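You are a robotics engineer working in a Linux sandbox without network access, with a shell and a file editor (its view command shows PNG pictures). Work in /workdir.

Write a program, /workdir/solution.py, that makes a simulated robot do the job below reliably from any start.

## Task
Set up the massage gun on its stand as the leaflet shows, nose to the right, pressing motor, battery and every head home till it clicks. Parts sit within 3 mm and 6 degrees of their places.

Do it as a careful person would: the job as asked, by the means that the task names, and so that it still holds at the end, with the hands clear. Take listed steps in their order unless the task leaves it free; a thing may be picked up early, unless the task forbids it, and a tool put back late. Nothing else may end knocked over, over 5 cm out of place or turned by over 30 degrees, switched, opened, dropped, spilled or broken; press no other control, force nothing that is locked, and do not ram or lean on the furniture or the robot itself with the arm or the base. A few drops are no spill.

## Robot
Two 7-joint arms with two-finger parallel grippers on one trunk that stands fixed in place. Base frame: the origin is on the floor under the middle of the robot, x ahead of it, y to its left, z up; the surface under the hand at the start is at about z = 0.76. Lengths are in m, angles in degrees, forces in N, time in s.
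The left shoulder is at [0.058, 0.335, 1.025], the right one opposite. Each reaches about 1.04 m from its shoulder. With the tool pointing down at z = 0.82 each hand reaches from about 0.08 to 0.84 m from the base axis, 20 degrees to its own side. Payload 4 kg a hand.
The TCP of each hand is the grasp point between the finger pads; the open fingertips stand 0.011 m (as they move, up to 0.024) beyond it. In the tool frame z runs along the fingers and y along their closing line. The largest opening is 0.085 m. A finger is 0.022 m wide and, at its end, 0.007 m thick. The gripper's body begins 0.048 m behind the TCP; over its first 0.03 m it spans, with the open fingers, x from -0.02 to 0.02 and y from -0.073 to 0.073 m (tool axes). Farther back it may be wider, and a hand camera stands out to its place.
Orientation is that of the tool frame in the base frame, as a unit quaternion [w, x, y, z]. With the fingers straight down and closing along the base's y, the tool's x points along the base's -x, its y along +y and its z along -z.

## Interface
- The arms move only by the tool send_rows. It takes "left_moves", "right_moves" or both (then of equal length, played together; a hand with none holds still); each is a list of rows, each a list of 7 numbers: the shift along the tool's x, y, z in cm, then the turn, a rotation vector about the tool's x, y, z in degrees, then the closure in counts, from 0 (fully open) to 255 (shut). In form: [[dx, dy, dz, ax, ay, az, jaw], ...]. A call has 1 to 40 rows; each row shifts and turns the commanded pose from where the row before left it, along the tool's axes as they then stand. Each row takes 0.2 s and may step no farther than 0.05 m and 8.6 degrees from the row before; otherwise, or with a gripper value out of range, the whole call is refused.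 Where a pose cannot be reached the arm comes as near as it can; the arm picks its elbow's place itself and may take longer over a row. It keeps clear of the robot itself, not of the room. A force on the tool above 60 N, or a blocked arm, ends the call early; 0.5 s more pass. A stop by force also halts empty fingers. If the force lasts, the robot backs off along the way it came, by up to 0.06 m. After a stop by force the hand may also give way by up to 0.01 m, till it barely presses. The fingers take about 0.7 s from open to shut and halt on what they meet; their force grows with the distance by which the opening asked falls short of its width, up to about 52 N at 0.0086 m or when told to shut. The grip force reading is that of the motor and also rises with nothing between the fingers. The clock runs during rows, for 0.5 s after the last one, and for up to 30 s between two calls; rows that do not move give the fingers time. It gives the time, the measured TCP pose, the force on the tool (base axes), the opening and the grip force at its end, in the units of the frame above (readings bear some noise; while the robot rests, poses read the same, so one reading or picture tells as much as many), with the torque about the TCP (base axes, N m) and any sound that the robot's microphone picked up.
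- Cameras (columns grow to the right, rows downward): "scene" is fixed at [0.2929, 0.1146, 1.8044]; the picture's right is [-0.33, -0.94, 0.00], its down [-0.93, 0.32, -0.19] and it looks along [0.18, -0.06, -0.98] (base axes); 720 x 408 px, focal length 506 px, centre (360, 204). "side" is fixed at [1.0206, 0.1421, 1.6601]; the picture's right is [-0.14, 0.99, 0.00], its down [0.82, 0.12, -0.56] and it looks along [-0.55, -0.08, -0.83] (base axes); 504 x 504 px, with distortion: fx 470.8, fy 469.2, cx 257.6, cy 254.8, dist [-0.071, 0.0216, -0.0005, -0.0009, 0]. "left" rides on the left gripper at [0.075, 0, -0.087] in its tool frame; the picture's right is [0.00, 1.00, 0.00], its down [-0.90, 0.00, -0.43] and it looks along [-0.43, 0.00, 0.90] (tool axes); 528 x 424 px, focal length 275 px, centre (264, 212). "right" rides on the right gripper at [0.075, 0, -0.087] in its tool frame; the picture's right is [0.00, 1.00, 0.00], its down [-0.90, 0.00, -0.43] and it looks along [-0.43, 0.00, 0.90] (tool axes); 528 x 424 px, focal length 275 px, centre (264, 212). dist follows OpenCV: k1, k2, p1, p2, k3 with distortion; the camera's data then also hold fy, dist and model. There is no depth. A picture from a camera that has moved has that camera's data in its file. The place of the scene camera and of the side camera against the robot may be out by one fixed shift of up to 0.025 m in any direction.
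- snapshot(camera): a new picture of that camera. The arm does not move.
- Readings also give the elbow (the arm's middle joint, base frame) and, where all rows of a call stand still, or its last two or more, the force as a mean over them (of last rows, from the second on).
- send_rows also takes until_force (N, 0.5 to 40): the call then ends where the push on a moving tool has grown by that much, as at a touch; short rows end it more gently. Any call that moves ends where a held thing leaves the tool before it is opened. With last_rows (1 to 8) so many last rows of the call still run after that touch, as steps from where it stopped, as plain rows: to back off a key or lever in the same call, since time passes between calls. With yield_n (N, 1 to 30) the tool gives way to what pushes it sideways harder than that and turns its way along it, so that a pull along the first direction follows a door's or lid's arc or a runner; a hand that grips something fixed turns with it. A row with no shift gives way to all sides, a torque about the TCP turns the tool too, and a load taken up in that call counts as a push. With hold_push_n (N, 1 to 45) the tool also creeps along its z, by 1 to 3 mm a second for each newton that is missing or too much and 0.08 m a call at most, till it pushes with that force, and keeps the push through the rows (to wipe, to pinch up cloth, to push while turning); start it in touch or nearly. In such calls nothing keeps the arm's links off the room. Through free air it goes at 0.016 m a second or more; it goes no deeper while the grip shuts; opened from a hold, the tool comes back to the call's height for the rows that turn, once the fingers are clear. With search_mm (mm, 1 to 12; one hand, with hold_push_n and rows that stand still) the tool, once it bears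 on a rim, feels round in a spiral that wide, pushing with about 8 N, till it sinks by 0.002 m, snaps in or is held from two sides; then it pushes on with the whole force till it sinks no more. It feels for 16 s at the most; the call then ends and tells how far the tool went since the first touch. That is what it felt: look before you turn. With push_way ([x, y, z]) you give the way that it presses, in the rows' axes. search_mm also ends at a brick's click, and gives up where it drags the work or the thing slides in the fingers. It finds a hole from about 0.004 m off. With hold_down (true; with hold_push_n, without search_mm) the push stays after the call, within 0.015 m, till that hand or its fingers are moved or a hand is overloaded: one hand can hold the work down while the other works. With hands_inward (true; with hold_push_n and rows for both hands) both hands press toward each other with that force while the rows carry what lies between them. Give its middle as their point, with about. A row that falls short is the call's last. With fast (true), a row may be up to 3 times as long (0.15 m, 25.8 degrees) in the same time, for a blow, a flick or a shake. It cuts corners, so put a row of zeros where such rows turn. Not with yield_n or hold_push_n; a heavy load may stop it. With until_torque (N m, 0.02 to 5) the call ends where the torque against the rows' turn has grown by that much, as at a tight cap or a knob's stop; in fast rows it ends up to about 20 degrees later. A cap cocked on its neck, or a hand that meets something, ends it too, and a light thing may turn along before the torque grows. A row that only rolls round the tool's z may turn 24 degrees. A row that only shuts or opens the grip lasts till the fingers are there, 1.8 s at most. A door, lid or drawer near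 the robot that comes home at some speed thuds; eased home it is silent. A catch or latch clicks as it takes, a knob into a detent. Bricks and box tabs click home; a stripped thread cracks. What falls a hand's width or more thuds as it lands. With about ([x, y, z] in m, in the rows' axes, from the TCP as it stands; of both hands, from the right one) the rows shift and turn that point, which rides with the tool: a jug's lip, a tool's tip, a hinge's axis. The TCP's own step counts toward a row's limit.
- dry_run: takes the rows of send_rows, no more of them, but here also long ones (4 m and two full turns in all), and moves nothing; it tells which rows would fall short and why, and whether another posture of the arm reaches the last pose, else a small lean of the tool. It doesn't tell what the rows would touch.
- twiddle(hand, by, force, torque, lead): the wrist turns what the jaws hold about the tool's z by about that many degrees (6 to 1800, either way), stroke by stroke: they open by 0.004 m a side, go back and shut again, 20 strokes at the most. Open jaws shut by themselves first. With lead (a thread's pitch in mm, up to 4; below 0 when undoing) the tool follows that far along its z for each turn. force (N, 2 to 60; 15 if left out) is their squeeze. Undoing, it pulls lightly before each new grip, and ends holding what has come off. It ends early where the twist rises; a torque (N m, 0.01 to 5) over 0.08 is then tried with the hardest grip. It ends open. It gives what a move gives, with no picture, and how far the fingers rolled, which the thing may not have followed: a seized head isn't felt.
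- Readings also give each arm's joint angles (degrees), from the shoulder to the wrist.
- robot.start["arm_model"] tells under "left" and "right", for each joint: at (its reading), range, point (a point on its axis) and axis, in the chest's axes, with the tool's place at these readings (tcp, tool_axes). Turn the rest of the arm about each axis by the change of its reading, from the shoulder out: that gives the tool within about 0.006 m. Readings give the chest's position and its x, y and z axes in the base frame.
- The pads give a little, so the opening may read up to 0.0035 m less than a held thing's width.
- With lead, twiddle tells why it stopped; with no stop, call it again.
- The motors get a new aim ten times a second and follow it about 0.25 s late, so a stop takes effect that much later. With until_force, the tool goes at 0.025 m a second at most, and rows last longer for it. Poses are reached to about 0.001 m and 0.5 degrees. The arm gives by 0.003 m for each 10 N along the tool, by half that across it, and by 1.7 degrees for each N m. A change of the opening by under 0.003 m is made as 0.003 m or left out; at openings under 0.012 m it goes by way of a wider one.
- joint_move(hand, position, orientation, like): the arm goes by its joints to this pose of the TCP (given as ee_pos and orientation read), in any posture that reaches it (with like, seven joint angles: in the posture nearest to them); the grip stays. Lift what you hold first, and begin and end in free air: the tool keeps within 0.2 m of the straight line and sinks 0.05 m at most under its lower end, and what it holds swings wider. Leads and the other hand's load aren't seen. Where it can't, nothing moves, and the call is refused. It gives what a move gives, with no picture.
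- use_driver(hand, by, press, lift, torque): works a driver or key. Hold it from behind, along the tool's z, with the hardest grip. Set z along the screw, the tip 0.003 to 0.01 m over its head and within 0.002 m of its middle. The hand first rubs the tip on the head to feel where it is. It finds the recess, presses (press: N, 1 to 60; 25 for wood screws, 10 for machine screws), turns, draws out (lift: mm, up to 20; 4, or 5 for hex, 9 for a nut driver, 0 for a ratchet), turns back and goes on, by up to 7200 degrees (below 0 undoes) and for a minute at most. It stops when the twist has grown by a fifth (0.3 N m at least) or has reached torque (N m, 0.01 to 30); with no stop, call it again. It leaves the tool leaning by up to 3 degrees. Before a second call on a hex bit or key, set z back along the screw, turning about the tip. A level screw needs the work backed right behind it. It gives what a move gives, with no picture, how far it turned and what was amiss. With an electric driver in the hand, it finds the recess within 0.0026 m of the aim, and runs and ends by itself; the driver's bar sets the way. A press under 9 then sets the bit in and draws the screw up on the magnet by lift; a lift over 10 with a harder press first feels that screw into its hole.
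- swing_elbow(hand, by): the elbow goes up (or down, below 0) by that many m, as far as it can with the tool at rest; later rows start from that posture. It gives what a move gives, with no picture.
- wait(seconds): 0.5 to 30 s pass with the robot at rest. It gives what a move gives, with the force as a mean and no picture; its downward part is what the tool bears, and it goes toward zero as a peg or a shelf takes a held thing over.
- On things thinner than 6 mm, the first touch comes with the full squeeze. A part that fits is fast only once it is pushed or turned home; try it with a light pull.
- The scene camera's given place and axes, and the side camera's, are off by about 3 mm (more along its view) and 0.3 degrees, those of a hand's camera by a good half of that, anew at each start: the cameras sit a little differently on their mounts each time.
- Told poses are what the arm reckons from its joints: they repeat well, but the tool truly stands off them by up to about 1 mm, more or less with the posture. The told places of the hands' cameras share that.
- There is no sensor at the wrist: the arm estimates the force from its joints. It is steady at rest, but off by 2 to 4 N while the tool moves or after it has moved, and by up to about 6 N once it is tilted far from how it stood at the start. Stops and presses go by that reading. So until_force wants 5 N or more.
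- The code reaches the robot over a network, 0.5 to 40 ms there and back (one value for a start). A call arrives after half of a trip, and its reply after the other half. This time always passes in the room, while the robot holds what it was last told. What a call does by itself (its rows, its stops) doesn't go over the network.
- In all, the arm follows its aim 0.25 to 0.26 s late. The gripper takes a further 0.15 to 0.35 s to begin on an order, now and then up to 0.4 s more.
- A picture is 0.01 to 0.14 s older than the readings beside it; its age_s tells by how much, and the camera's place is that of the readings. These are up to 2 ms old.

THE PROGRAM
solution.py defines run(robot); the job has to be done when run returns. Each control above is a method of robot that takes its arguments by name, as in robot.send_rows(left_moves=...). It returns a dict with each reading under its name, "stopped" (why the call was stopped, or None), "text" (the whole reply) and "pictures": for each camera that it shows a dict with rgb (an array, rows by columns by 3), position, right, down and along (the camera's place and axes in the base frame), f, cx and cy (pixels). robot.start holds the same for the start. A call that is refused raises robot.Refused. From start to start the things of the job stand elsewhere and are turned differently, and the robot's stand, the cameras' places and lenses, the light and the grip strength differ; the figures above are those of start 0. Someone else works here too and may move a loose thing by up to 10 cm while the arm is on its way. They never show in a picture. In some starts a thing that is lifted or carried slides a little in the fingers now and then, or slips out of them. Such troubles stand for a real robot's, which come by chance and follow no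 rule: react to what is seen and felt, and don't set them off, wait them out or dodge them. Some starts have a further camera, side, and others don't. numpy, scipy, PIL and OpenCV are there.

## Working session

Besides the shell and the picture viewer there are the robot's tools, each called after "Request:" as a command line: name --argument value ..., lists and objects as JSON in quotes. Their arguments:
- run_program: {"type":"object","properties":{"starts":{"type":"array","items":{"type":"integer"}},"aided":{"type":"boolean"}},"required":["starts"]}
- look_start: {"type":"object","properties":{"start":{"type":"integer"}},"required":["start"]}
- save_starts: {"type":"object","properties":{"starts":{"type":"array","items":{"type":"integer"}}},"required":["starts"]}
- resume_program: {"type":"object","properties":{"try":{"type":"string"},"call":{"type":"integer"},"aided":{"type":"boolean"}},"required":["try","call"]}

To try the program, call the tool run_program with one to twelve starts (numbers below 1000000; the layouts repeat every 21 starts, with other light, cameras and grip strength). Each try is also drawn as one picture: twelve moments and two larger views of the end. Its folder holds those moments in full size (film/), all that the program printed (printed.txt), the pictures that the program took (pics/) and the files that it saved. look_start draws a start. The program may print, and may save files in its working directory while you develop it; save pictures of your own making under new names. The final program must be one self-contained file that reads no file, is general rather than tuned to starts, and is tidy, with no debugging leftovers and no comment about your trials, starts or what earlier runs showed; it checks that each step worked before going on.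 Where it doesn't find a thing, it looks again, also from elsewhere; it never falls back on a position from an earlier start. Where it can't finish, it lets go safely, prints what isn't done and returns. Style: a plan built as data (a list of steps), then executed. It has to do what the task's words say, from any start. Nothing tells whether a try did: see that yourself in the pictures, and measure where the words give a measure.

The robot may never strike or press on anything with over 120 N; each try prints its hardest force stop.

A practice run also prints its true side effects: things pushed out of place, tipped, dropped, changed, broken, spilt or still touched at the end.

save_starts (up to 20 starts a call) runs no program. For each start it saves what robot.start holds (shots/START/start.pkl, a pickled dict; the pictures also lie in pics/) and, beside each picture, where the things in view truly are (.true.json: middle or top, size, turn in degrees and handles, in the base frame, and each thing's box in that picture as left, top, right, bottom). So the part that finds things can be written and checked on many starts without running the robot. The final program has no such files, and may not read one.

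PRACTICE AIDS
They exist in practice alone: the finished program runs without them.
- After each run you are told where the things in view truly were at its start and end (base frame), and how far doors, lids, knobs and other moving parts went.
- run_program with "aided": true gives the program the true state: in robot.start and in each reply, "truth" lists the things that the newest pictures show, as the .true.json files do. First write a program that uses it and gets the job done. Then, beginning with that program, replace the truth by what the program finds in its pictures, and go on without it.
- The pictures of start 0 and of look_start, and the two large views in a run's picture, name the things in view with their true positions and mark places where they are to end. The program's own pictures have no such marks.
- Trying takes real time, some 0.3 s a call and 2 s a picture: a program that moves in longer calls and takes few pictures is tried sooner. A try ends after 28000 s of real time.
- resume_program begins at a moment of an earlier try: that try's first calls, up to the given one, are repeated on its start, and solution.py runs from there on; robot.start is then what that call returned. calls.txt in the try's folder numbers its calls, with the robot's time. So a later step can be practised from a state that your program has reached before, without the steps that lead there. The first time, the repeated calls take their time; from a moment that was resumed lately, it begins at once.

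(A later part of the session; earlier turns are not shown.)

```bash
cd /workdir; cat src/g_job.py
```

```text
# ----------------------------------------------------------------- the job

ATTEMPTS, SEARCHES = 9, 3
# How far a part may be from its place (m, degrees), and how far the cameras may be out in measuring that.
TOLERANCE, BLUR = np.array([0.003, 6]), np.array([0.002, 4])
# By how many degrees the parts that have a heading may be off it before they are turned back.
PLAY = {"motor": 1.2, "fork": 3, "wedge": 3, "thumb": 3}
PADS_GIVE = 4
PIN, PIN_DEPTH, PIN_PLAY = fingertip(0) - 0.006, 6, 0.012
PIN_LEANS = ((50, 18), (75, 20), (60, 9), (0, 10), (0, 0))
# The fingertips, a little apart, on the ball's crown.
PROD_WIDTH = 0.014
PROD = shift((0.075 + fingertip(PROD_WIDTH)) * Z) @ turn(X, 180)
STAND_PLACE = (0, -24, BOARD_HEIGHT)


def deviation(pose, goal, part):
    """How far a part at a pose is from a goal, in m and in degrees."""
    error = inverse(nearest_alike(goal, part.at(pose))) @ pose
    return np.linalg.norm(moved(error, part.middle) - part.middle), np.degrees(np.linalg.norm(twist_of(error)[3:]))


class Job:
    """The steps of the plan, and the handling that they share."""

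    def __init__(self, robot):
        self.rig = Rig(robot)
        self.eyes, self.world = Eyes(self.rig), self.rig.world
        self.failed_grips = []
        self.doubted = {}
        self.homed = set()
        self.offers = 0

    # Taking and leaving things.

    def grasp(self, move, views):
        """Comes up to a part, makes sure that it is still there and closes on it."""
        rig, side, part = self.rig, move.side, self.world[move.name]
        tool = part.pose @ move.grip
        rig.grip(side, move.opening)
        if not rig.travel(side, backed_off(tool, Z, move.run_up), [tool, shift(move.lift) @ tool],
                          clear_way=other(side) not in rig.loads):
            self.failed_grips.append(tool)
            raise Trouble(f"there is no way to the {part.name}")
        view = rig.picture(side)
        found = fit([settled(part)], [*views, view], self.eyes.others(part.name), FINE[2:])[0].body
        evidence = find_edges(found, view, self.eyes.others(part.name), 2 * MM).evidence
        if len(evidence) > 10 and evidence.mean() < 0 and not (
                part.name in self.doubted and apart(self.doubted[part.name], part) < 0.005):
            self.doubted[part.name] = part
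            rig.nudge(side, 0.04 * Z, until_force=TOUCH_FORCE)
            raise Trouble(f"the {part.name} isn't where it was")
        self.eyes.update(found.at(nearest_alike(found.pose, part)))
        tool = view.as_told(self.world[part.name].pose) @ move.grip
        rig.slide(side, backed_off(tool, Z, move.run_up))
        rig.slide(side, tool, 0.005, until_force=TOUCH_FORCE)
        there = np.linalg.norm(rig.tool(side)[:3, 3] - tool[:3, 3]) < 0.004
        if not there or abs(rig.grip(side, 0) - move.width) > 0.006:
            self.failed_grips.append(tool)
            self.let_go(side, Z, move.opening)
            raise Trouble(f"the fingers missed the {part.name}")

    def take(self, move, views):
        rig, side = self.rig, move.side
        self.grasp(move, views)
        if not rig.nudge(side, move.lift, 0.005, until_force=25) and self.holds(side):
            self.failed_grips.append(rig.tool(side))
            rig.slide(side, self.world[move.name].pose @ move.grip, 0.005, until_force=TOUCH_FORCE)
            self.let_go(side, Z, move.opening)
            raise Trouble(f"the {move.name} doesn't come free")
        rig.loads[side] = self.world.pop(move.name).at(inverse(move.grip))
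        self.expect_load(side)

    def shove(self, move):
        """Pushes a part aside with shut fingers."""
        rig, side, part = self.rig, move.side, self.world[move.name]
        rig.grip(side, 0)
        if not rig.travel(side, backed_off(move.tool, Z), [move.tool, shift(move.offset) @ move.tool]):
            raise Trouble(f"there is no way to the {part.name}")
        if rig.slide(side, move.tool, 0.005, until_force=TOUCH_FORCE):
            rig.nudge(side, move.offset + 0.004 * unit(move.offset), 0.003, until_force=TOUCH_FORCE)
            self.world[part.name] = part.at(shift(move.offset) @ part.pose)
        rig.slide(side, backed_off(rig.tool(side), Z), 0.005, until_force=15)
        rig.grip(side, WIDEST / 2)

    def holds(self, side):
        self.rig.settle()
        return self.rig.width(side) > 0.008

    def expect_load(self, side):
        if not self.holds(side):
            raise Trouble(f"the {self.rig.loads[side].name} has slipped out of the fingers")

    def let_go(self, side, up, opening):
        """Opens the fingers and draws them back."""
        rig = self.rig
        rig.relax(side)
        rig.grip(side, opening)
        rig.slide(side, backed_off(rig.aims[side], up), 0.005, until_force=15)

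    def release(self, side, up, extra):
        part = self.rig.load(side)
        self.let_go(side, up, self.rig.width(side) + extra)
        del self.rig.loads[side]
        self.world[part.name] = part

    def carry(self, side, goal, up):
        """Takes the held part to just short of a goal; gives the tool's pose at the goal, or None."""
        tool = Planner(self.rig, self.rig.load(side)).setting(side, goal, up)
        if tool is None or not self.rig.travel(side, shift(BACK_OFF * up) @ tool, [tool]):
            return None
        self.expect_load(side)
        return tool

    def lay_down(self, side, first_choice=()):
        """Leaves the held part in the open."""
        planner = Planner(self.rig, self.rig.load(side))
        for rest in itertools.chain(first_choice, planner.rests(), planner.rests(makeshift=True)):
            tool = self.carry(side, rest, Z)
            if tool is not None:
                self.rig.slide(side, shift(0.012 * Z) @ tool, 0.005, until_force=TOUCH_FORCE)
                if not self.rig.now["stopped"]:
                    self.rig.slide(side, shift(-0.02 * Z) @ tool, 0.0015, until_force=6)
                self.expect_load(side)
                self.release(side, Z, 0.02)
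                return
        raise Trouble(f"there is nowhere to leave the {self.rig.loads[side].name}")

    # Putting a part in its place.

    def watch(self, side, place):
        """Pictures of a held part over its socket, by its own hand and, if it finds a place, by the other.

        The other looks across the ways in which the part's tip can swing between the pads.
        """
        rig, part = self.rig, self.rig.load(side)
        views = [rig.picture(side)]
        mouth = place @ shift(SOCKETS[part.name][1] * MM * Z)
        rim = [0.015 * direction(azimuth, 0) + 0.002 * Z for azimuth in range(0, 360, 60)]
        points = np.vstack([moved(mouth, rim), moved(part.pose, rim), moved(part.pose, np.add(rim, 0.02 * Z))])
        lowered = rig.hand(side, shift(-BACK_OFF * place[:3, 2]) @ rig.tool(side))
        hiding, closing = self.eyes.others() + rig.limb(side)[:3] + [lowered], rig.tool(side)[:3, 1]
        for swing in [closing] * (part.name == "ball") + [np.cross(closing, part.pose[:3, 2])]:
            with contextlib.suppress(Trouble):
                views.append(self.eyes.close_view(points, [other(side)], 0.2, hiding, views, 15, swing,
                                                  keep_clear=[lowered, LITTER], clear_way=False))
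        return views

    def line_up(self, side, views, guess):
        """Measures the held part and its socket; gives the tool's pose with the part home."""
        rig, part = self.rig, self.rig.load(side)
        held, host = self.eyes.measure(side, views, guess)
        if host.quality < 0:
            rig.outdated = True
            raise Trouble(f"the {host.body.name} isn't where it was")
        if held.quality < -0.2:
            raise Trouble(f"the {part.name} can't be made out in the fingers")
        seen = part.at(views[0].as_told(held.body.pose))
        rig.loads[side] = part.at(inverse(rig.tool(side)) @ seen.pose)
        distance, angle = deviation(seen.pose, part.pose, part)
        if distance > 0.005 or angle > 8:
            raise Trouble(f"the {part.name} has slid in the fingers")
        return nearest_alike(views[0].as_told(place_of(part.name, self.world)), seen) @ inverse(rig.loads[side].pose)

    def steady(self, name, sides, hands=(), aim=True, beyond=0):
        """Takes hold of a seated part and may turn it to its heading or beyond; gives the hand that holds it."""
        rig, part = self.rig, self.world[name]
        place = nearest_alike(place_of(name, self.world), part) @ turn(Z, beyond)

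        def aimed(pose):
            """A head is set upright too; the motor leans as its handle does."""
            return frame((place if name in HEADS else pose)[:3, 2], place[:3, 0], pose[:3, 3])

        goal = aimed(part.pose) if aim else part.pose
        move = Planner(rig, part, besides=hands).best(goal, Z, sides)
        if move is None:
            raise Trouble(f"there is no room to hold the {name}")
        self.grasp(move._replace(lift=0 * Z), [])
        if aim:
            held = self.world[name].pose
            rig.slide(move.side, aimed(held) @ inverse(held) @ rig.aims[move.side], until_force=15)
        self.eyes.update(part.at(goal))
        return move.side

    def drive(self, fitting):
        """Gets the held part into its socket, presses it home and lets go of it.

        One that stands well in its socket but doesn't click is left there, to be taken on in another way.
        """
        rig, side, name = self.rig, fitting.side, fitting.name
        try:
            if name == "ball":
                before, hands = self.world["motor"].pose, [rig.hand(side, fitting.home), rig.hand(side)]
                brace = self.steady("motor", [other(side)], hands, not fitting.is_in())
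                fitting.brace(brace, self.world["motor"].pose @ inverse(before))
            if not fitting.enter():
                raise Trouble(f"the {name} doesn't find its way in")
            fitting.press()
            is_home = fitting.is_home()
            if is_home or fitting.stands():
                self.release(side, fitting.up, RELEASE)
            if not is_home:
                raise Trouble(f"the {name} doesn't go home")
        except Trouble:
            if side in rig.loads:
                self.pull_back(fitting)
            raise
        finally:
            for brace in fitting.braces:
                self.let_go(brace, Z, WIDEST)
        self.accept(name)

    def accept(self, name):
        """Takes note that a part is home."""
        self.homed.add(name)
        self.eyes.seated.append(name)
        self.square_up([name])

    def is_placed(self, name):
        return name in self.eyes.seated and np.less(
            deviation(self.world[name].pose, place_of(name, self.world), self.world[name]), TOLERANCE + BLUR).all()

    def square_up(self, names):
        """Takes parts to be right in their places: a socket holds them more exactly than the cameras measure."""
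        for part in [self.world[name] for name in names]:
            self.eyes.update(part.at(nearest_alike(place_of(part.name, self.world), part)))

    def insert(self, side):
        """Takes the held part to its socket, lines it up and drives it home."""
        rig, name = self.rig, self.rig.loads[side].name
        place = place_of(name, self.world)
        if self.carry(side, place, place[:3, 2]) is None:
            self.lay_down(side)
            raise Trouble(f"the {name} can't be put in as it is held")
        views = self.watch(side, place)
        fitting = Fitting(rig, side, self.line_up(side, views, self.eyes.find_held(side, views)))
        try:
            rig.slide(side, fitting.above(fitting.depth + 0.009), 0.005, until_force=TOUCH_FORCE)
            views = [rig.picture(camera) for camera in (side, other(side))[:len(views)]]
            fitting.home = self.line_up(side, views, rig.load(side))
        except Trouble:
            self.pull_back(fitting)
            raise
        self.drive(fitting)

    def prod(self, name, side):
        """Presses a part that sticks in its socket home with the fingertips."""
        rig, part, place = self.rig, self.world[name], place_of(name, self.world)
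        up, standoff = place[:3, 2], 0.004 + np.linalg.norm(part.pose[:3, 3] - place[:3, 3])
        homes = np.array([place @ turn(Z, roll) @ PROD for roll in range(0, 360, 30)])
        rig.grip(side, PROD_WIDTH)
        home = next((tool for tool in rig.handiest(side, homes)
                     if rig.travel(side, shift(BACK_OFF * up) @ tool, [tool])), None)
        if home is None:
            raise Trouble(f"there is no way to the {name}")
        rig.slide(side, shift(standoff * up) @ home, 0.005, until_force=TOUCH_FORCE)
        rig.loads[side] = self.world.pop(name).at(inverse(home) @ place)
        try:
            self.drive(Fitting(rig, side, home, pinched=False))
        finally:
            if rig.loads.pop(side, None):
                self.world[name] = part

    def pull_back(self, fitting):
        """Draws the held part away from its socket, or leaves it there if it sticks."""
        if fitting.name != "ball" or fitting.braces or not fitting.is_in():
            self.rig.slide(fitting.side, fitting.above(BACK_OFF), 0.005, until_force=20)
        if fitting.is_in() and self.holds(fitting.side):
            self.release(fitting.side, fitting.up, RELEASE)

    def is_lodged(self, name):
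        """Whether a part is the ball, at a spot where nothing but the nose can hold it up."""
        return name == "ball" and name in self.world and apart(
            self.world[name], self.world[name].at(place_of(name, self.world))) < 0.025

    def advance(self, name):
        """One move towards getting a part home."""
        self.square_up(filter(self.is_placed, HEADS))
        for side, load in list(self.rig.loads.items()):
            if load.name == name and self.offers < 2:
                self.offers += 1
                return self.insert(side)
            self.lay_down(side)
        self.offers = 0
        views = [] if self.is_lodged(name) else self.eyes.inspect(name)
        sides = SIDES if name != "ball" else ["right" if self.world["motor"].pose[1, 0] < 0 else "left"]
        if self.is_lodged(name):
            self.eyes.measure_lodged(name)
            return self.accept(name) if name in self.homed else self.prod(name, *sides)
        part, place = self.world[name], place_of(name, self.world)
        distance = np.linalg.norm(part.pose[:3, 3] - place[:3, 3])
        if angle_between(part.pose[:3, 2], place[:3, 2]) < 20 and (
                name in self.homed and distance < 0.016 or name == "handle" and distance < TOLERANCE[0]):
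            return self.eyes.seated.append(name)
        move, direct = next_move(self.rig, name, sides, self.eyes.loose(), self.failed_grips)
        if move is None:
            raise Trouble(f"no grasp gets at the {name}")
        if isinstance(move, Shove):
            return self.shove(move)
        self.take(move, views if move.name == name else self.eyes.inspect(move.name))
        return self.insert(move.side) if direct else self.lay_down(move.side, [move.goal])

    def recover(self):
        for side in list(self.rig.loads):
            if not self.holds(side):
                self.eyes.forget(self.rig.load(side))
                del self.rig.loads[side]
                self.rig.grip(side, WIDEST / 2)
        if self.rig.outdated:
            self.rig.outdated = False
            self.eyes.survey()

    # Turning the stand, with the shut fingers of both hands as pins in its two wells.

    def sweep(self, goal):
        """Poses by which the stand turns to a goal with most room around it."""
        stand, board = self.world["stand"], self.world["board"]
        bodies = self.rig.things(("stand", "board"))[1:] + [holders(board)]
        edge = stand.solids[0].skin(0.012)
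        shares = np.linspace(0, 1, 61)
        turned = between(pose_of(stand.pose[:3, :3], 0), pose_of(goal[:3, :3], 0), shares)
        best, most = None, 0.003
        for u, v in itertools.product((0, -12, 12), (0, -12, 12, -24, -36, -48)):
            bulge = np.sqrt(np.abs(np.sin(np.pi * shares)))[:, None] * (board.pose[:3, :3] @ [u * MM, v * MM, 0])
            poses = turned.copy()
            poses[:, :3, 3] = np.linspace(stand.pose[:3, 3], goal[:3, 3], len(shares)) + bulge
            room = clearance(bodies, moved(poses[4:], edge)).min() - 0.05 * np.hypot(u, v) * MM
            if room > most and moved(inverse(board.pose), poses[:, :3, 3])[:, 1].min() > -0.07:
                best, most = poses, room
        if best is None:
            raise Trouble("there is no room to turn the stand")
        return best

    def pin_paths(self, side, track):
        """Ways to lead shut fingers along a track: the tool's poses, and the arm's postures at some of them."""
        rig, sign = self.rig, 1 if side == "left" else -1
        for (inward, lean), outward in itertools.product(PIN_LEANS, (90, 60, 120, 30, 150, 0, 180)):
            attitude = frame(direction(-inward * sign, lean - 90), direction(outward * sign, 0), 0) @ shift(-PIN * Z)
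            path = np.array([shift(point) @ attitude for point in track])
            if hand_clearance(rig.things(["stand"]), path, 0).min() > 0.008:
                for posture in itertools.islice(rig.reaches(side, shift(BACK_OFF * Z) @ path[0], path[::7]), 1):
                    yield path, [rig.arms[side].solve(tool, posture) for tool in path[::7]]

    def poise(self, wells):
        """Takes the hands to above the wells; gives paths for them along as much of the wells' way as has room."""
        rig = self.rig
        for side in SIDES:
            rig.park(side)
            rig.grip(side, 0)
        for share in (1, 0.6, 0.3):
            tracks = wells[np.linspace(0, share * (len(wells) - 1), 36).round().astype(int)].swapaxes(0, 1)
            for (left, lefts), (right, rights) in itertools.product(*map(self.pin_paths, SIDES, tracks)):
                paths = dict(zip(SIDES, (left, right)))
                if all(rig.room("right", b[None], rig.limb("left", a), 0.04)[0] > 0.03 for a, b in zip(lefts, rights)):
                    if not all(rig.travel(side, shift(BACK_OFF * Z) @ path[0], path[::7], clear_way=False)
                               for side, path in paths.items()):
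                        break
                    return paths
        raise Trouble("there is no way to the stand's wells")

    def swivel(self, goal):
        """Turns the stand towards a goal, as far as that goes without crossing the hands; gives about its pose."""
        rig, poses = self.rig, self.sweep(goal)
        wells = moved(poses, [(x * MM, y * MM, (STAND_HEIGHT - PIN_DEPTH) * MM) for x, y, _ in WELLS.values()])
        wells = wells[:, np.argsort(-wells[len(poses) // 4, :, 1])]
        crossed = (wells[:, 0, 1] - wells[:, 1, 1] < -0.02) & (np.arange(len(poses)) > len(poses) // 4)
        pins = wells + np.linspace(0, PIN_PLAY, len(wells))[:, None, None] * unit(np.gradient(wells, axis=0))
        paths = self.poise(pins[:crossed.argmax()] if crossed.any() else pins)
        try:
            for side, path in paths.items():
                rig.slide(side, path[0], 0.005, until_force=12)
                if rig.tool(side)[2, 3] - path[0][2, 3] > 0.005:
                    raise Trouble("the fingers missed the stand's wells")
            rig.follow(paths)
        finally:
            for side in SIDES:
                rig.relax(side)
                rig.nudge(side, BACK_OFF * Z, 0.005)
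                rig.grip(side, WIDEST / 2)
        tips = [moved(rig.tool(side), PIN * Z) - BACK_OFF * Z for side in SIDES]
        return poses[np.linalg.norm(pins - tips, axis=-1).sum(-1).argmin()]

    # The steps.

    def survey(self, _):
        self.eyes.survey()

    def skew(self):
        return angle_between(self.world["stand"].pose[:3, 0], -Y)

    def face(self, _):
        """Turns the stand if it stands so that the gun's nose wouldn't point to the right."""
        for _ in range(5):
            if self.skew() < TOLERANCE[1]:
                return
            goal = frame(Z, -Y, moved(self.world["board"].pose, np.array(STAND_PLACE) * MM))
            try:
                self.eyes.follow_stand(self.swivel(goal))
            except Trouble:
                self.eyes.survey()
        if self.skew() > TOLERANCE[1]:
            raise Trouble("it still stands askew")

    def install(self, name):
        """Gets a part home, and first what takes it if that has come adrift."""
        self.failed_grips.clear()
        troubles = [Trouble("it took too many moves")]
        for _ in range(ATTEMPTS):
            if name in self.eyes.seated or sum(isinstance(trouble, Missing) for trouble in troubles) == SEARCHES:
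                break
            if SOCKETS[name][0] not in ["stand", *self.eyes.seated]:
                self.install(SOCKETS[name][0])
            try:
                self.advance(name)
            except Trouble as trouble:
                troubles.append(trouble)
                self.recover()
        if name not in self.eyes.seated:
            raise troubles[-1]

    def review(self, _):
        """Looks the set over, so that what has come out is put in again."""
        self.eyes.look_over()

    def heading_error(self, name):
        """Looks by how many degrees a seated part is turned about its axis; 0 for one that isn't seated."""
        if name in self.eyes.seated:
            self.eyes.look_down_on(name)
        if name not in self.eyes.seated:
            return 0
        part = self.world[name]
        return np.degrees(twist_of(inverse(nearest_alike(place_of(name, self.world), part)) @ part.pose)[5])

    def aim(self, name):
        """Turns a seated part back to its heading; since the pads give, a further turn goes beyond it.

        A head in the full row leaves the fingers little room, so it is only taken hold of if it is out of tolerance.
        """
        hemmed_in = name in HEADS and HEADS.keys() <= set(self.eyes.seated)
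        error = self.heading_error(name)
        for allowance in (0, PADS_GIVE, PADS_GIVE):
            if abs(error) < (TOLERANCE[1] if hemmed_in else PLAY[name]):
                return
            self.square_up(filter(self.is_placed, HEADS.keys() - {name}))
            try:
                side = self.steady(name, SIDES, beyond=np.clip(-error, -allowance, allowance))
                self.let_go(side, Z, self.rig.width(side) + RELEASE)
            except Trouble:
                self.recover()
            error = self.heading_error(name)
        if abs(error) > TOLERANCE[1]:
            raise Trouble("it stays turned")

    def withdraw(self, _):
        for side in list(self.rig.loads):
            self.lay_down(side)
        for side in SIDES:
            self.rig.park(side)

    def check(self, _):
        amiss = [name for name in PARTS if not self.is_placed(name)]
        if amiss:
            raise Trouble("out of place: " + ", ".join(amiss))


LEAFLET = [
    ("install", "battery"),
    ("install", "handle"),
    ("install", "motor"),
    ("install", "ball"),
    ("aim", "motor"),
    ("install", "fork"),
    ("aim", "fork"),
    ("install", "wedge"),
    ("aim", "wedge"),
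    ("install", "thumb"),
    ("aim", "thumb"),
    ("install", "cushion"),
    ("install", "bullet"),
    ("install", "flat"),
]
PLAN = [
    ("survey", "table"),
    ("face", "stand"),
    *LEAFLET,
    ("review", "set"),
    *LEAFLET,
    ("withdraw", "hands"),
    ("check", "set"),
]


def run(robot):
    job, undone = Job(robot), {}
    for action, thing in PLAN:
        try:
            getattr(job, action)(thing)
            undone.pop((action, thing), None)
        except Exception as trouble:
            undone[action, thing] = trouble
        if "stand" not in job.world:
            print("Not done: all of the job.")
            break
    for (action, thing), trouble in undone.items():
        print(f"Not done: {action} the {thing} ({trouble}).")
```

```bash
cd /workdir; cat src/f_fitting.py src/d_rig.py
```

```text
# ------------------------------------------------------- fitting by touch

TOUCH_FORCE, SETTING_FORCE, LEANING_FORCE, HEAVING_FORCES = 9, 15, 27, (38, 50)
ARM_GIVE = 0.0012
PECKS = np.array([0 * Z] + [0.0017 * direction(azimuth, 0) for azimuth in (0, 180, 60, 240, 120, 300)]
                 + [0.0034 * direction(azimuth, 0) for azimuth in range(20, 380, 40)])
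# How far a pushing hand may stray unheeded, and how far it is led back in one step (m and rad).
UNHEEDED, AMENDS = np.repeat([0.0005, 0.008], 3), np.repeat([0.002, 0.012], 3)


class Fitting:
    """A pinched or prodded part on its way into its socket; home is the tool's pose at the end of that way."""

    def __init__(self, rig, side, home, pinched=True):
        self.rig, self.side, self.home, self.pinched = rig, side, home, pinched
        self.name, self.clicks = rig.loads[side].name, rig.clicks
        self.up, self.depth = place_of(self.name, rig.world)[:3, 2], SOCKETS[self.name][1] * MM
        self.braces = {}

    def brace(self, hand, motion):
        """Takes note of a hand that holds the work and has moved it a little."""
        self.braces[hand] = self.rig.tool(hand)
        self.home, self.up = motion @ self.home, motion[:3, :3] @ self.up

    def above(self, height, aside=0):
        return shift(height * self.up + aside) @ self.home

    def rise(self, hand, pose):
        return (self.rig.tool(hand)[:3, 3] - pose[:3, 3]) @ self.up

    def gap(self):
        """How far the part still has to go."""
        return self.rise(self.side, self.home) - sum(self.rise(*brace) for brace in self.braces.items())

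    def is_in(self):
        return self.gap() < self.depth - 0.004

    def stands(self):
        """Whether the part is in so far that it can be let go of."""
        return self.is_in() if self.name == "handle" else self.gap() < self.depth / 2

    def is_home(self):
        return abs(self.gap()) < 0.003 if self.name == "handle" else self.rig.clicks > self.clicks

    def force(self):
        return max(np.linalg.norm(self.rig.force(hand)) for hand in (self.side, *self.braces))

    def enter(self):
        """Lowers the part into its socket, trying round about if it meets the rim; tells whether it is in."""
        rig = self.rig
        for aside in PECKS @ frame(self.up, X + Y, 0)[:3, :3].T:
            if self.is_in():
                break
            rig.aims.update({hand: rig.tool(hand) for hand in self.braces})
            goals = {self.side: self.above(self.depth + 0.005, aside), **self.braces}
            rig.follow({hand: between(rig.aims[hand], goal, (1 / 3, 2 / 3, 1)) for hand, goal in goals.items()})
            rig.slide(self.side, self.above(-TOUCH_FORCE * ARM_GIVE, aside), 0.002, until_force=TOUCH_FORCE)
        return self.is_in()

    def lean(self, tracks, force):
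        """Builds up a push step by step; tells whether the part still bears it squarely, short of home.

        The arms give, and not only along the push: each hand is led back to its track, and a brace pushes back.
        """
        rig = self.rig
        for _ in range(20):
            tracks[self.side] = shift(self.rise(self.side, tracks[self.side]) * self.up) @ tracks[self.side]
            errors = {hand: np.r_[track[:3, 3] - rig.tool(hand)[:3, 3], twist_of(track @ inverse(rig.tool(hand)))[3:]]
                      for hand, track in tracks.items()}
            if self.is_home() or self.gap() < -0.008 or max(np.linalg.norm(e[:3]) for e in errors.values()) > 0.007:
                return False
            if self.force() > force or self.rise(self.side, rig.aims[self.side]) > 0.024:
                return self.stands()
            paths = {}
            for hand, error in errors.items():
                amends = twist(np.clip(error - np.clip(error, -UNHEEDED, UNHEEDED), -AMENDS, AMENDS))
                aim, step = rig.aims[hand], 0.003 * self.up * (1 if hand in self.braces else -1)
                paths[hand] = [pose_of(amends[:3, :3] @ aim[:3, :3], aim[:3, 3] + amends[:3, 3] + step)]
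            if not rig.follow(paths):
                break
        return False

    def heave(self, force):
        """Raises the push to a force in one go, since an arm that dwells on a hard push counts as blocked."""
        rig, present = self.rig, max(self.force(), 15)
        shares = 1 + np.arange(1, 17) * 3 / present
        rig.follow({hand: between(rig.tool(hand), rig.aims[hand], shares) for hand in (self.side, *self.braces)},
                   until_force=max(force - present, 5))

    def press(self):
        """Pushes the part ever harder till it clicks or, if it has no click, till it bottoms.

        A pinched ball gets no more than a lean, since under a heave the pads would slide over it.
        """
        tracks = {self.side: self.rig.tool(self.side), **self.braces}
        if self.name == "handle":
            self.lean(tracks, SETTING_FORCE)
        elif self.name == "ball" and self.pinched:
            self.lean(tracks, LEANING_FORCE)
        else:
            for force in HEAVING_FORCES:
                if not self.lean(tracks, LEANING_FORCE):
                    break
                self.heave(force)
        self.rig.relax(*tracks)
# ---------------------------------------------------------------- moving

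ARM_RADIUS = 0.06
LONGEST_HOP, LONGEST_LEG, STRIDE = np.radians(24), np.radians(63), 0.08
# A load is carried no nearer to the board's front than this lane; the rest are ways to get it past things.
LANE, PACES, LEANS, SWERVES, EXTRA_RISES = -0.052, (1, 2), (0, 20, 40), (0, 3, 6, 50), (0, 0.015, 0.04)
PARKING = {"left": (0.42, 0.5, 1.1), "right": (0.42, -0.5, 1.1)}
FIXTURES = [
    Body("table", [block((330, 1500), (-1500, 1500), (-100, 0))], shift([0, 0, TABLE_Z])),
    Body("trunk", [block((-200, 190), (-480, 480), (500, 770)), block((-120, 30), (-70, 70), (700, 1900))],
         np.eye(4)),
]


def other(side):
    return SIDES[1 - SIDES.index(side)]


def between(start, end, shares):
    """Poses on the straight way from one pose to another."""
    step = twist_of(inverse(start) @ end)
    return np.array([start @ twist(step * share) for share in shares])


class Rig:
    """The robot, what it holds and what it knows to stand around it."""

    def __init__(self, robot):
        self.robot, self.now = robot, robot.start
        chest = np.array(self.now["chest position"])
        self.arms = {side: Arm(self.now["arm_model"][side], chest) for side in SIDES}
        self.lenses = {side: Lens() for side in SIDES}
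        self.aims = {side: self.tool(side) for side in SIDES}
        self.jaws = {side: 0 for side in SIDES}
        self.loads = {}
        self.world = {}
        self.outdated = False
        self.clicks = 0
        self.random = np.random.default_rng(0)

    def tool(self, side):
        w, x, y, z = self.now[side + "_orientation"]
        return pose_of(Rotation.from_quat([x, y, z, w]).as_matrix(), self.now[side + "_ee_pos"])

    def posture(self, side):
        return np.radians(self.now[side + "_joint angles"])

    def width(self, side):
        return float(np.clip(self.now[side + "_width"], 0, WIDEST))

    def force(self, side):
        return np.array(self.now[side + "_contact_force"])

    def hand(self, side, tool=None):
        solids = hand_model(round(self.width(side) / MM))[0]
        return Body("hand", solids, self.tool(side) if tool is None else tool)

    def pads(self, side):
        return self.tool(side) @ shift((fingertip(self.width(side)) - 0.008) * Z)

    def load(self, side):
        """The held part where it is now."""
        return self.loads[side].at(self.tool(side) @ self.loads[side].pose)

    def limb(self, side, posture=None):
        """An arm with its hand and its load, as bodies; or the bare arm in another posture."""
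        if posture is not None:
            return [self.hand(side, self.arms[side].forward(posture[None])[0][0])] + self.arms[side].links(posture)
        held = [self.load(side)] if side in self.loads else []
        return [self.hand(side)] + self.arms[side].links(self.posture(side)) + held

    def in_sight(self, side):
        """What a hand's camera may see of the robot: its own fingers and palm, and the other arm."""
        hand = self.hand(side)
        held = [self.load(side)] if side in self.loads else []
        return [Body("hand", hand.solids[:7], hand.pose), *held, *self.limb(other(side))]

    def things(self, without=()):
        return FIXTURES + [body for name, body in self.world.items() if name not in without]

    def call(self, control, **arguments):
        try:
            self.now = getattr(self.robot, control)(**arguments)
        except self.robot.Refused as refusal:
            raise Trouble(f"{control} was refused: {refusal}") from refusal
        self.clicks += any(sound in self.now["text"].partition("heard")[2] for sound in ("snap", "click"))
        return self.now

    def settle(self, seconds=0.5):
        return self.call("wait", seconds=seconds)

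    def picture(self, side):
        self.settle()
        return View(self.robot.snapshot(camera=side)["pictures"][side], self.lenses[side], self.in_sight(side))

    def grip(self, side, width):
        """Drives the fingers to an opening; 0 is the hardest grip."""
        self.jaws[side] = int(np.clip(round((WIDEST - width) / WIDTH_PER_COUNT), 0, 255))
        self.call("send_rows", **{side + "_moves": [[0.0] * 6 + [self.jaws[side]]]})
        return self.width(side)

    def rows(self, side, poses):
        steps = [twist_of(inverse(a) @ b) for a, b in zip([self.aims[side], *poses], poses)]
        return [[*map(float, s[:3] * 100), *map(float, np.degrees(s[3:])), self.jaws[side]] for s in steps]

    def follow(self, paths, **options):
        """Leads one hand or both through poses; tells whether they got to the end."""
        moves = {side + "_moves": self.rows(side, poses) for side, poses in paths.items()}
        reply = self.call("send_rows", **moves, **options)
        arrived = not reply["stopped"] and "out of reach" not in reply["text"]
        for side, poses in paths.items():
            self.aims[side] = poses[-1] if arrived else self.tool(side)
        return arrived

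    def slide(self, side, goal, stride=0.015, **options):
        """Moves a hand along a straight line; tells whether it got to the end."""
        step = twist_of(inverse(self.aims[side]) @ goal)
        count = int(min(40, 1 + max(np.linalg.norm(step[:3]) / stride, np.linalg.norm(step[3:]) / 0.08)))
        return self.follow({side: between(self.aims[side], goal, np.arange(1, count + 1) / count)}, **options)

    def nudge(self, side, offset, stride=0.015, **options):
        return self.slide(side, shift(offset) @ self.aims[side], stride, **options)

    def relax(self, *sides):
        """Takes the force off some hands, which stay where they are."""
        self.follow({side: between(self.aims[side], self.tool(side), np.arange(1, 6) / 5) for side in sides})

    def hand_room(self, side, tools, bodies, reach=0.02):
        """The room around a hand and its load at each of a stack of poses."""
        room = hand_clearance(bodies, tools, self.width(side), reach)
        if side in self.loads:
            load = self.loads[side]
            room = np.minimum(room, clearance(bodies, moved(tools @ load.pose, load.corners[::3]), reach))
        return room

    def room(self, side, postures, bodies, reach=0.02):
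        """The room around an arm, its hand and its load in each of a stack of postures."""
        arm = self.arms[side]
        return np.minimum(self.hand_room(side, arm.forward(postures)[0], bodies, reach),
                          clearance(bodies, arm.bones(postures), reach + ARM_RADIUS) - ARM_RADIUS)

    def leg_is_clear(self, side, start, end, margins):
        count = int(np.abs(end - start).max() / 0.03) + 3
        postures = np.linspace(start, end, count)
        for sample in (postures[count // 2::5], postures):
            least_room, least_gap = margins(sample)
            if (self.room(side, sample, self.things()) < least_room).any():
                return False
            if (self.room(side, sample, self.limb(other(side)), 0.04) < least_gap).any():
                return False
        return True

    def headroom(self, side, tools):
        """By how much each of some poses has to be raised for the hand and its load to clear things."""
        rises, cramped = np.zeros(len(tools)), np.ones(len(tools), bool)
        while cramped.any():
            raised = tools[cramped]
            raised[:, 2, 3] += rises[cramped]
            cramped[cramped] = self.hand_room(side, raised, self.things()) < 0.018
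            rises += 0.01 * cramped
        return rises

    def low_way(self, side, start, goal, pace, lean, swerve):
        """Tool poses that carry a load just over the things, joint steps towards each, and how exposed that way is.

        With a pace over 1 the hand turns first and travels later; it leans back, and it may swerve into the lane.
        """
        arm, middle, board = self.arms[side], self.loads[side].centre(), self.world["board"].pose
        first, last = moved(inverse(board) @ arm.forward(np.array([start, goal]))[0], [middle])[:, 0]
        legs = int(pace ** 0.5 * max(np.abs(goal - start).max() / LONGEST_HOP, abs(last - first)[0] / STRIDE)) + 1
        shares = np.linspace(0, 1, 2 * legs + 1)[:, None]
        postures = goal + (1 - shares) ** pace * (start - goal)
        track = first + shares ** pace * (last - first)
        track[:, 1] += (LANE - track[:, 1]) * np.minimum(swerve * (0.52 - np.abs(shares[:, 0] ** pace - 0.5)), 1)
        track[:, 1], track[:, 2] = np.maximum(track[:, 1], LANE), min(first[2], last[2])
        tools = turn(Y, -lean) @ arm.forward(postures)[0]
        tools[:, :3, 3] += moved(board, track) - moved(tools, [middle])[:, 0]
        rises = maximum_filter1d(self.headroom(side, tools), 3)
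        tools[:, 2, 3] += rises
        exposure = np.average(rises - 0.15 * track[:, 1], weights=np.gradient(shares[:, 0] ** pace)) + rises.max()
        return tools[::2], np.diff(postures[::2], axis=0, prepend=[start]), exposure + 0.0002 * lean + 0.002 * legs

    def low_routes(self, side, start, goal):
        """Stops between two postures that keep a load low and well in over the board, the lowest first."""
        ways = [self.low_way(side, start, goal, *manner) for manner in itertools.product(PACES, LEANS, SWERVES)]
        for (tools, steps, _), extra in sorted(itertools.product(ways, EXTRA_RISES), key=lambda w: w[0][2] + 2 * w[1]):
            stops = [start]
            for tool, step in zip(shift(extra * Z) @ tools, steps):
                if stops[-1] is not None:
                    stops.append(self.arms[side].solve(tool, stops[-1] + step))
            if stops[-1] is not None and np.abs(np.diff([*stops, goal], axis=0)).max() < LONGEST_LEG:
                yield stops[1:]

    def route(self, side, goal):
        """Postures by which an arm gets to a posture without touching anything, or None."""
        arm, start = self.arms[side], self.posture(side)
        ends = np.array([start, goal])
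        rooms = np.array([self.room(side, ends, self.things()), self.room(side, ends, self.limb(other(side)), 0.04)])
        if (rooms[:, 1] <= [0, 0.025]).any():
            return None

        def margins(wanted, postures):
            """The room asked of things and of the other arm; near a cramped end, little more than there is."""
            places = arm.forward(np.vstack([ends, postures]))[0][:, :3, 3]
            distances = np.linalg.norm(places[2:] - places[:2, None], axis=-1)
            ramps = (rooms - 0.2 * np.abs(rooms) - MM)[..., None] + 0.1 * distances
            return np.minimum(ramps.min(1), [[wanted], [0.015 + wanted]])

        def displaced(posture, offset=0 * Z, back=0.0):
            tool = arm.forward(posture[None])[0][0]
            return arm.solve(shift(offset) @ tool @ shift(-back * Z), posture)

        def detours():
            if side in self.loads:
                yield from self.low_routes(side, start, goal)
            yield []
            for height in (0.03, 0.06, 0.1, 0.16, 0.24):
                ups = [displaced(posture, height * Z - height / 4 * X) for posture in (start, ends.mean(0), goal)]
                backs = [displaced(posture, back=height) for posture in ends]
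                yield from ([ups[1]], [ups[0]], [ups[2]], [ups[0], ups[2]], ups, backs[:1], backs[1:], backs)
            for _ in range(25):
                outs = [displaced(posture, self.random.normal(0.06 * Z, 0.04), 0.03) for posture in ends]
                middle = ends.mean(0) + self.random.normal(0, 0.35, 7)
                yield [outs[0], np.clip(middle, arm.limits[:, 0] + 0.1, arm.limits[:, 1] - 0.1), outs[1]]

        for wanted in (0.015, 0.006):
            for vias in detours():
                stops = [start, *vias, goal]
                if all(stop is not None for stop in stops) and all(self.leg_is_clear(
                        side, a, b, functools.partial(margins, wanted)) for a, b in zip(stops, stops[1:])):
                    return stops
        return None

    def swing(self, side, start, end):
        """One leg of a route, in hops so short that the arm keeps to it; tells whether it ended as planned."""
        stops = np.linspace(start, end, int(np.abs(end - start).max() / LONGEST_HOP) + 2)
        return all(self.hop(side, a, b) for a, b in zip(stops, stops[1:]))

    def hop(self, side, start, end):
        tool = self.arms[side].forward(end[None])[0][0]
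        x, y, z, w = Rotation.from_matrix(tool[:3, :3]).as_quat().tolist()
        try:
            self.call("joint_move", hand=side, position=tool[:3, 3].tolist(), orientation=[w, x, y, z],
                      like=np.degrees(end).tolist())
        except Trouble:
            self.lead(side, start, end)
        stopped = self.now["stopped"]
        arrived = np.linalg.norm(self.tool(side)[:3, 3] - tool[:3, 3]) < 0.005 and not stopped
        self.aims[side] = tool if arrived else self.tool(side)
        if stopped:
            if "left the tool" not in stopped:
                self.outdated = True
                self.lead(side, self.posture(side), start)
            raise Trouble(f"the {side} arm was stopped on its way")
        return arrived and np.abs(self.posture(side) - end).max() < 0.5

    def lead(self, side, start, end):
        """Leads the tool by rows along the way that it has between two postures."""
        tools = self.arms[side].forward(np.linspace(start, end, 17))[0]
        steps = np.array([twist_of(inverse(a) @ b) for a, b in zip(tools, tools[1:])])
        count = int(16 * max(np.linalg.norm(steps[:, :3], axis=1).max() / 0.025,
                             np.linalg.norm(steps[:, 3:], axis=1).max() / 0.09, np.abs(end - start).max() / 1.6)) + 2
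        tools = self.arms[side].forward(np.linspace(start, end, count))[0]
        if self.slide(side, tools[0]):
            all(self.follow({side: tools[first:first + 40]}) for first in range(1, count, 40))

    def effort(self, side, postures, start=None):
        """How far it is from a posture to others."""
        change = np.abs(postures - (self.posture(side) if start is None else start))
        return 0.25 * change.max(-1) + 0.05 * change.sum(-1)

    def handiest(self, side, tools):
        """The few of some poses that an arm gets to most easily."""
        postures, strain = self.arms[side].postures(tools)
        return tools[np.argsort((strain + self.effort(side, postures)).min(1))[:4]]

    def reaches(self, side, tool, then=()):
        """Postures for a tool pose, easiest first, from which further poses can be reached too."""
        arm = self.arms[side]
        postures, strain = (v[0] for v in arm.postures(tool[None]))
        costs = strain + self.effort(side, postures)
        for i in np.argsort(costs)[:6]:
            posture = arm.solve(tool, postures[i]) if np.isfinite(costs[i]) else None
            if posture is not None and all(arm.solve(later, posture) is not None for later in then):
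                yield posture

    def travel(self, side, tool, then=(), clear_way=True):
        """Takes a hand to a pose through free air; the other one makes way if it has to."""
        for _ in range(3):
            routes = (self.route(side, posture) for posture in itertools.islice(self.reaches(side, tool, then), 3))
            stops = next(filter(None, routes), None)
            if stops is None:
                break
            if all(self.swing(side, start, end) for start, end in zip(stops, stops[1:])):
                return True
        return clear_way and self.make_way(side) and self.travel(side, tool, then, False)

    def make_way(self, side):
        """Gets the other arm out of an arm's way; tells whether that was still to be done and went well."""
        if np.linalg.norm(self.tool(other(side))[:3, 3] - PARKING[other(side)]) < 0.02:
            return False
        return self.park(other(side)) or self.park(side) and self.park(other(side))

    def park(self, side):
        """Takes a hand up and out to its own side."""
        tools = np.array([frame(direction(0, -pitch), direction(heading, 0), PARKING[side])
                          for heading in range(15, 360, 30) for pitch in (90, 60)])
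        return any(self.travel(side, tool, clear_way=False) for tool in self.handiest(side, tools))

    def free_places(self, side, postures, keep_clear, clear_way):
        """The numbers of the postures in which an arm has room all round."""
        checks = [(self.things(), 0.018), (keep_clear, 0.035), ([] if clear_way else self.limb(other(side)), 0.035)]
        for first in range(0, len(postures), 30):
            numbers = np.arange(first, min(first + 30, len(postures)))
            for bodies, margin in checks:
                if len(numbers):
                    numbers = numbers[self.room(side, postures[numbers], bodies, margin + MM) > margin]
            yield from numbers

    def look(self, sides, target, eyes, costs, keep_clear=(), clear_way=True):
        """A picture of a point from the handiest of some places."""
        cameras = [frame(target - eye, np.cross(target - eye, Z + 1e-3 * X), eye) @ turn(Z, roll) @ turn(X, -10)
                   for eye in eyes for roll in range(0, 360, 30)]
        tools = np.array(cameras) @ inverse(CAMERA_MOUNT)
        options = []
        for side in sides:
            postures, strain = self.arms[side].postures(tools)
            totals = np.repeat(costs, 12)[:, None] + 0.5 * strain + self.effort(side, postures)
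            best = np.arange(len(tools)), totals.argmin(1)
            order = [i for i in np.argsort(totals[best])[:900] if np.isfinite(totals[best][i])]
            free = self.free_places(side, postures[best][order], keep_clear, clear_way)
            options += [(totals[best][order[i]], side, order[i]) for i in itertools.islice(free, 6)]
        for number, (_, side, i) in enumerate(sorted(options)):
            if self.travel(side, tools[i], clear_way=clear_way and number < 2):
                return self.picture(side)
        raise Trouble("there is no place to look from")
```

```bash
cd /workdir; cat dev/wrap.py dev/trace.py dev/sum.sh dev/ends.py; cat dev/t74.py
```

```text
# ======================= development harness (never part of the final program)
import pickle,time,traceback
np.set_printoptions(precision=2,suppress=True,linewidth=200)
class Dev:
    log=[];T={};tag='';t0=time.time();rig=None;f=None;calls=0;worlds=[]
def note(*a):
    if Dev.f is None: Dev.f=open('notes.txt','w')
    print(f"[{Dev.calls} {Dev.rig.now['time_s'] if Dev.rig else 0:.0f}s]",*a,file=Dev.f,flush=True)
def lean(now): return {k:x for k,x in now.items() if k not in('pictures','truth','arm_model')}
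class Spy:
    def __init__(s,robot):
        s.r=robot;s.Refused=robot.Refused;s.start=robot.start
        for t in robot.start.get('truth',[]) or []: Dev.T[t['name']]=t
    def __getattr__(s,k):
        fn=getattr(s.r,k)
        def f(**a):
            Dev.calls+=1
            r=fn(**a)
            for t in r.get('truth',[]) or []: Dev.T[t['name']]=t
            if k=='snapshot':
                p=r['pictures'][a['camera']]
                Dev.log.append(dict(tag=Dev.tag,call=Dev.calls,side=a['camera'],pic={x:y for x,y in p.items() if x!='rgb'},now=lean(Dev.rig.now),truth=dict(Dev.T),
                    world={n:b.pose for n,b in Dev.rig.world.items()},loads={h:(b.name,b.pose) for h,b in Dev.rig.loads.items()}))
            else:
                stop=r.get('stopped') or ''
                if 'as much as was asked' in stop: stop='touch' if a.get('until_force') and not getattr(Dev.rig.call,'__name__','')=='c' else ''
                said=[l[:200] for l in r['text'].split('\n') if 'heard' in l and 'snap' not in l or 'reach' in l or 'search' in l or 'felt' in l]
                if stop or said: note('   *',k,a.get('until_force',''),stop[:150],*said)
            return r
        return f
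_init=Rig.__init__
def _spy_init(self,robot):
    _init(self,Spy(robot));Dev.rig=self
Rig.__init__=_spy_init
def keep_world(tag):
    Dev.worlds.append(dict(tag=tag,call=Dev.calls,world={n:b.pose for n,b in Dev.rig.world.items()},heaps={n:b.corners for n,b in Dev.rig.world.items() if n.startswith('heap')},now=lean(Dev.rig.now),loads={h:(b.name,b.pose) for h,b in Dev.rig.loads.items()},truth=dict(Dev.T),lenses={h:(l.mount,l.gains) for h,l in Dev.rig.lenses.items()}))
def dump():
    pickle.dump(dict(log=Dev.log,worlds=Dev.worlds,truth=Dev.T,start={k:x for k,x in Dev.rig.robot.start.items() if k not in('truth','pictures')}),open('log.pkl','wb'))
TN={'battery':'spare battery','handle':'gun handle','motor':'gun motor','stand':'gun stand','board':'drying board','box':'A-marked box','leaflet':'massage gun leaflet',**{n:n+' head' for n in list(HEADS)+['ball']}}
def err(b):
    t=Dev.T.get(TN.get(b.name))
    return '' if t is None else f"err{(b.centre()-t['centre'])*1000} tilt{angle_between(b.pose[:3,2],Z):.1f}/{t['tilt']}"
TN={'battery':'spare battery','handle':'gun handle','motor':'gun motor','stand':'gun stand','board':'drying board','box':'A-marked box','leaflet':'massage gun leaflet',**{n:n+' head' for n in list(HEADS)+['ball']}}
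def v1(v,k=1000): return '['+' '.join(f'{x*k:.1f}' for x in v)+']'
def err(b):
    t=Dev.T.get(TN.get(b.name))
    c=moved(b.pose,[0.003,0,0.033]) if b.name=='motor' else b.centre()
    return '' if t is None else f"err{v1(c-t['centre'])} t{angle_between(b.pose[:3,2],Z):.0f}/{t['tilt']}"
def _trace(cls,name,show=None,tag=False):
    fn=getattr(cls,name) if cls else globals()[name]
    def w(*a,**k):
        if tag: Dev.tag=name+' '+' '.join(x for x in a if isinstance(x,str))
        r=fn(*a,**k)
        if show:
            try:
                text=show(r,*a,**k)
                if text is not None: note(name,text)
            except Exception: note(traceback.format_exc())
        return r
    setattr(cls,name,w) if cls else globals().__setitem__(name,w)
_ti=Trouble.__init__
def _t(self,*a): _ti(self,*a);note('!!',*a);keep_world('trouble '+str(a[0]))
Trouble.__init__=_t
def _move(r,rig,name,*a):
    m,d=r
    if m is None: return 'NONE'
    if isinstance(m,Shove): return f'{m.name} SHOVE {m.side[0]}{m.cost:.1f} {v1(m.offset)} z{v1(m.tool[:3,2],1)}'
    g=m.grip;c=g[:3,3]+g[:3,2]*fingertip(m.width)
    return f"{m.name} {'direct' if d else 'DETOUR'} {m.side[0]}{m.cost:.1f} p{angle_between(-g[:3,2],Z):.0f} z{c[2]*1000:.0f} w{m.width*1000:.0f}+{(m.opening-m.width)*1000:.0f}"
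def _dv(pose,goal,part): return '%.1fmm %.1fdeg'%tuple(np.multiply(deviation(pose,goal,part),[1000,1]))
_trace(None,'next_move',_move)
_trace(None,'locate',lambda r,p,*a,**k:f"{p.name} q{r.quality:.2f} {err(r.body)}" if r else p.name+' none')
_trace(Eyes,'survey',lambda r,e:keep_world('survey'),True)
_trace(Eyes,'inspect',None,True)
_trace(Eyes,'follow_stand',lambda r,e,g:f"{_dv(e.world['stand'].pose,g,Body('motor',stand_solids()))} yaw {np.degrees(np.arctan2(e.world['stand'].pose[1,0],e.world['stand'].pose[0,0])):.1f} {err(e.world['stand'])} board {err(e.world['board'])}",True)
def _meas(r,e,side,views,g):
    b=r[0].body;return f"{b.name} n{len(views)} q{r[0].quality:.2f} host{r[1].quality:.2f} chg {_dv(b.pose,e.rig.load(side).pose,b)} off{v1(moved(inverse(place_of(b.name,e.world)),b.pose[:3,3]))} {deviation(b.pose,place_of(b.name,e.world),b)[1]:.1f}deg {err(b)}"
_trace(Eyes,'measure',_meas)
_trace(Job,'grasp',lambda r,j,m,v:f"{m.name} w{j.rig.width(m.side)*1000:.1f}/{m.width*1000:.0f} {err(j.world[m.name])}",True)
_trace(Job,'lay_down',lambda *a:'',True)
_trace(Job,'steady',lambda r,j,*a,**k:r,True)
_trace(Rig,'lead',lambda r,rig,side,a,b:f"{side} {np.degrees(b-a).round().astype(int)} off {np.degrees(rig.posture(side)-b).round().astype(int)}")
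def _ver(r,e,views,names):
    keep_world('verify')
    if e.seated: return ' '.join(f"{n}:{_dv(e.world[n].pose,place_of(n,e.world),e.world[n])}" for n in names if n in e.seated)
_trace(Eyes,'verify',_ver);_trace(Eyes,'look_over',None,True)
_g=Job.grasp
def _grasp(j,m,v):
    lg=j.let_go
    def spy(side,*a):
        t=j.failed_grips[-1];note('MISS',m.name,'off(tool)',v1((inverse(t)@j.rig.tool(side))[:3,3]),'F',v1(j.rig.force(side),1),f"w{j.rig.width(side)*1000:.1f}",'z',v1(t[:3,2],1),err(j.world[m.name]));lg(side,*a)
    j.let_go=spy
    try: return _g(j,m,v)
    finally: del j.let_go
Job.grasp=_grasp
def _tb(name):
    fn=getattr(Job,name)
    def w(*a):
        try: return fn(*a)
        except Trouble: raise
        except Exception: note(traceback.format_exc());raise
    setattr(Job,name,w)
for _n in ('survey','face','install','review','aim','withdraw','check'): _tb(_n)
_trace(Job,'insert',lambda r,j,s:keep_world('insert'),True)
_trace(Job,'install',lambda r,j,n:None if (n in Dev.done) else (Dev.done.add(n) or 'DONE '+n));Dev.done=set()
def _felt(name):
    fn=getattr(Fitting,name)
    def p(f):
        rig=f.rig;call=rig.call;log=[];side=f.side
        def state(): 
            d=rig.tool(side)[:3,3]-f.home[:3,3];s=f"{f.gap()*1000:.1f}/{v1(d@frame(f.up,X+Y,0)[:3,:2])}/{np.degrees(np.linalg.norm(twist_of(inverse(f.home)@rig.tool(side))[3:])):.1f}"
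            for b,b0 in f.braces.items(): s+=f" B{v1(rig.tool(b)[:3,3]-b0[:3,3])}"
            return s
        def c(control,**k):
            n=rig.clicks;r=call(control,**k)
            if name=='press' or 'until_force' in k: log.append(f"{'HEAVE ' if name=='press' and 'until_force' in k else ''}F{f.force():.0f}:{state()}{' click' if rig.clicks>n else ''}")
            return r
        rig.call=c
        try: return fn(f)
        finally: del rig.call;note(name,f.name,' | '.join(log),f.is_in() if name=='enter' else f.is_home())
    setattr(Fitting,name,p)
_felt('enter');_felt('press')
_trace(Job,'swivel',lambda r,j,g:f"to {np.degrees(np.arctan2(r[1,0],r[0,0])):.0f}",True)
_trace(Job,'prod',lambda *a:'',True)
_trace(Eyes,'measure_lodged',lambda r,e,n:f"{n} off{v1(moved(inverse(place_of(n,e.world)),e.world[n].pose[:3,3]))} {err(e.world[n])} motor {err(e.world['motor'])}",True)
_run=run
def run(robot):
    try: _run(robot)
    except Exception: note(traceback.format_exc());print('EXC')
    keep_world('end');dump()
_trace(Job,'heading_error',lambda r,j,n:f"{n} {r:.1f} true {Dev.T[TN[n]]['yaw']-Dev.T['gun stand']['yaw']:.0f} tilt {Dev.T[TN[n]]['tilt']}" if Dev.T else f"{n} {r:.1f}")
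#!/bin/bash
# sum.sh RUN : keeps the pictures and sums up the notes
cd /workdir
for d in runs/$1_start*; do
  [ -d $d/pics ] && { mkdir -p keep/$(basename $d); cp -rn $d/pics $d/film keep/$(basename $d)/ 2>/dev/null; }
  echo "== $(basename $d): $(grep DONE $d/notes.txt | sed 's/.*DONE //' | cut -c1-3 | tr '\n' ' ') $(tail -1 $d/calls.txt | cut -d' ' -f1-3) lead $(grep -c '] lead' $d/notes.txt) pecks $(grep 'enter' $d/notes.txt | grep -c '|')"
  grep -E '!!|Traceback|Error' $d/notes.txt | grep -v refused | sed 's/^\[[0-9]* [0-9]*s\] !! //' | sort | uniq -c | sort -rn | head -8 | tr '\n' ';' | tr -s ' '; echo
done
# ends.py RUN... : true end offsets in the stand's frame (from the aided truth)
import sys,glob,pickle,numpy as np
for r in sys.argv[1:]:
  for d in sorted(glob.glob(f'/workdir/runs/{r}_start*')):
    T=pickle.load(open(d+'/log.pkl','rb'))['truth']
    N={n+' head':(-125+50*i,-35) for i,n in enumerate('flat bullet fork wedge thumb cushion'.split())};N['spare battery']=(105,35);N['gun stand']=(0,0)
    a=np.array([complex(*v) for v in N.values()]);b=np.array([complex(*T[n]['centre'][:2])*1000 for n in N])
    R=np.sum((b-b.mean())*np.conj(a-a.mean()));R/=abs(R)
    f=lambda n:(complex(*T[n]['centre'][:2])*1000-b.mean())/R+a.mean()
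    y=np.degrees(np.angle(R))
    print(d.split('/')[-1],'yaw %.1f'%y,'res %.1f'%max(abs(f(n)-complex(*v)) for n,v in N.items()),*(f"{n.split()[k]} {np.round(f(n)-c,1)}" for n,k,c in (('gun handle',1,-40+35j),('gun motor',1,-37+35j),('ball head',0,60+35j))),
      'nose %.1f'%(T['gun motor']['yaw']-y),'tilts',[T[n]['tilt'] for n in ('gun handle','gun motor','ball head')],[round((T[n+' head']['yaw']-y+90)%180-90,1) for n in ('fork','wedge','thumb')])
exec(open('/workdir/dev/off.py').read())
for d in sorted(glob.glob('/workdir/runs/04[01]_*')):
    rig,V,L=load(d,True)
    w=[w for w in L['worlds'] if w['tag']=='insert' and 'ball' in w['world'] and w['world']['ball'][2,3]>0.9]
    if not w: continue
    setworld(rig,w[0]);rig.now=dict(w[0]['now'],right_width=0.014);place=place_of('ball',rig.world)
    homes=np.array([place@turn(Z,r)@PROD for r in range(0,360,30)]);out=[]
    for t in rig.handiest('right',homes):
        p=next(rig.reaches('right',shift(BACK_OFF*place[:3,2])@t,[t]),None)
        out.append('-' if p is None else f"{rig.arms['right'].postures(t[None])[1].min():.1f}/{rig.room('right',p[None],rig.things())[0]*1000:.0f}{'r' if rig.route('right',p) else ''}/x{t[2,0]:.1f}")
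    print(d.split('start')[-1],*out,flush=True)
```

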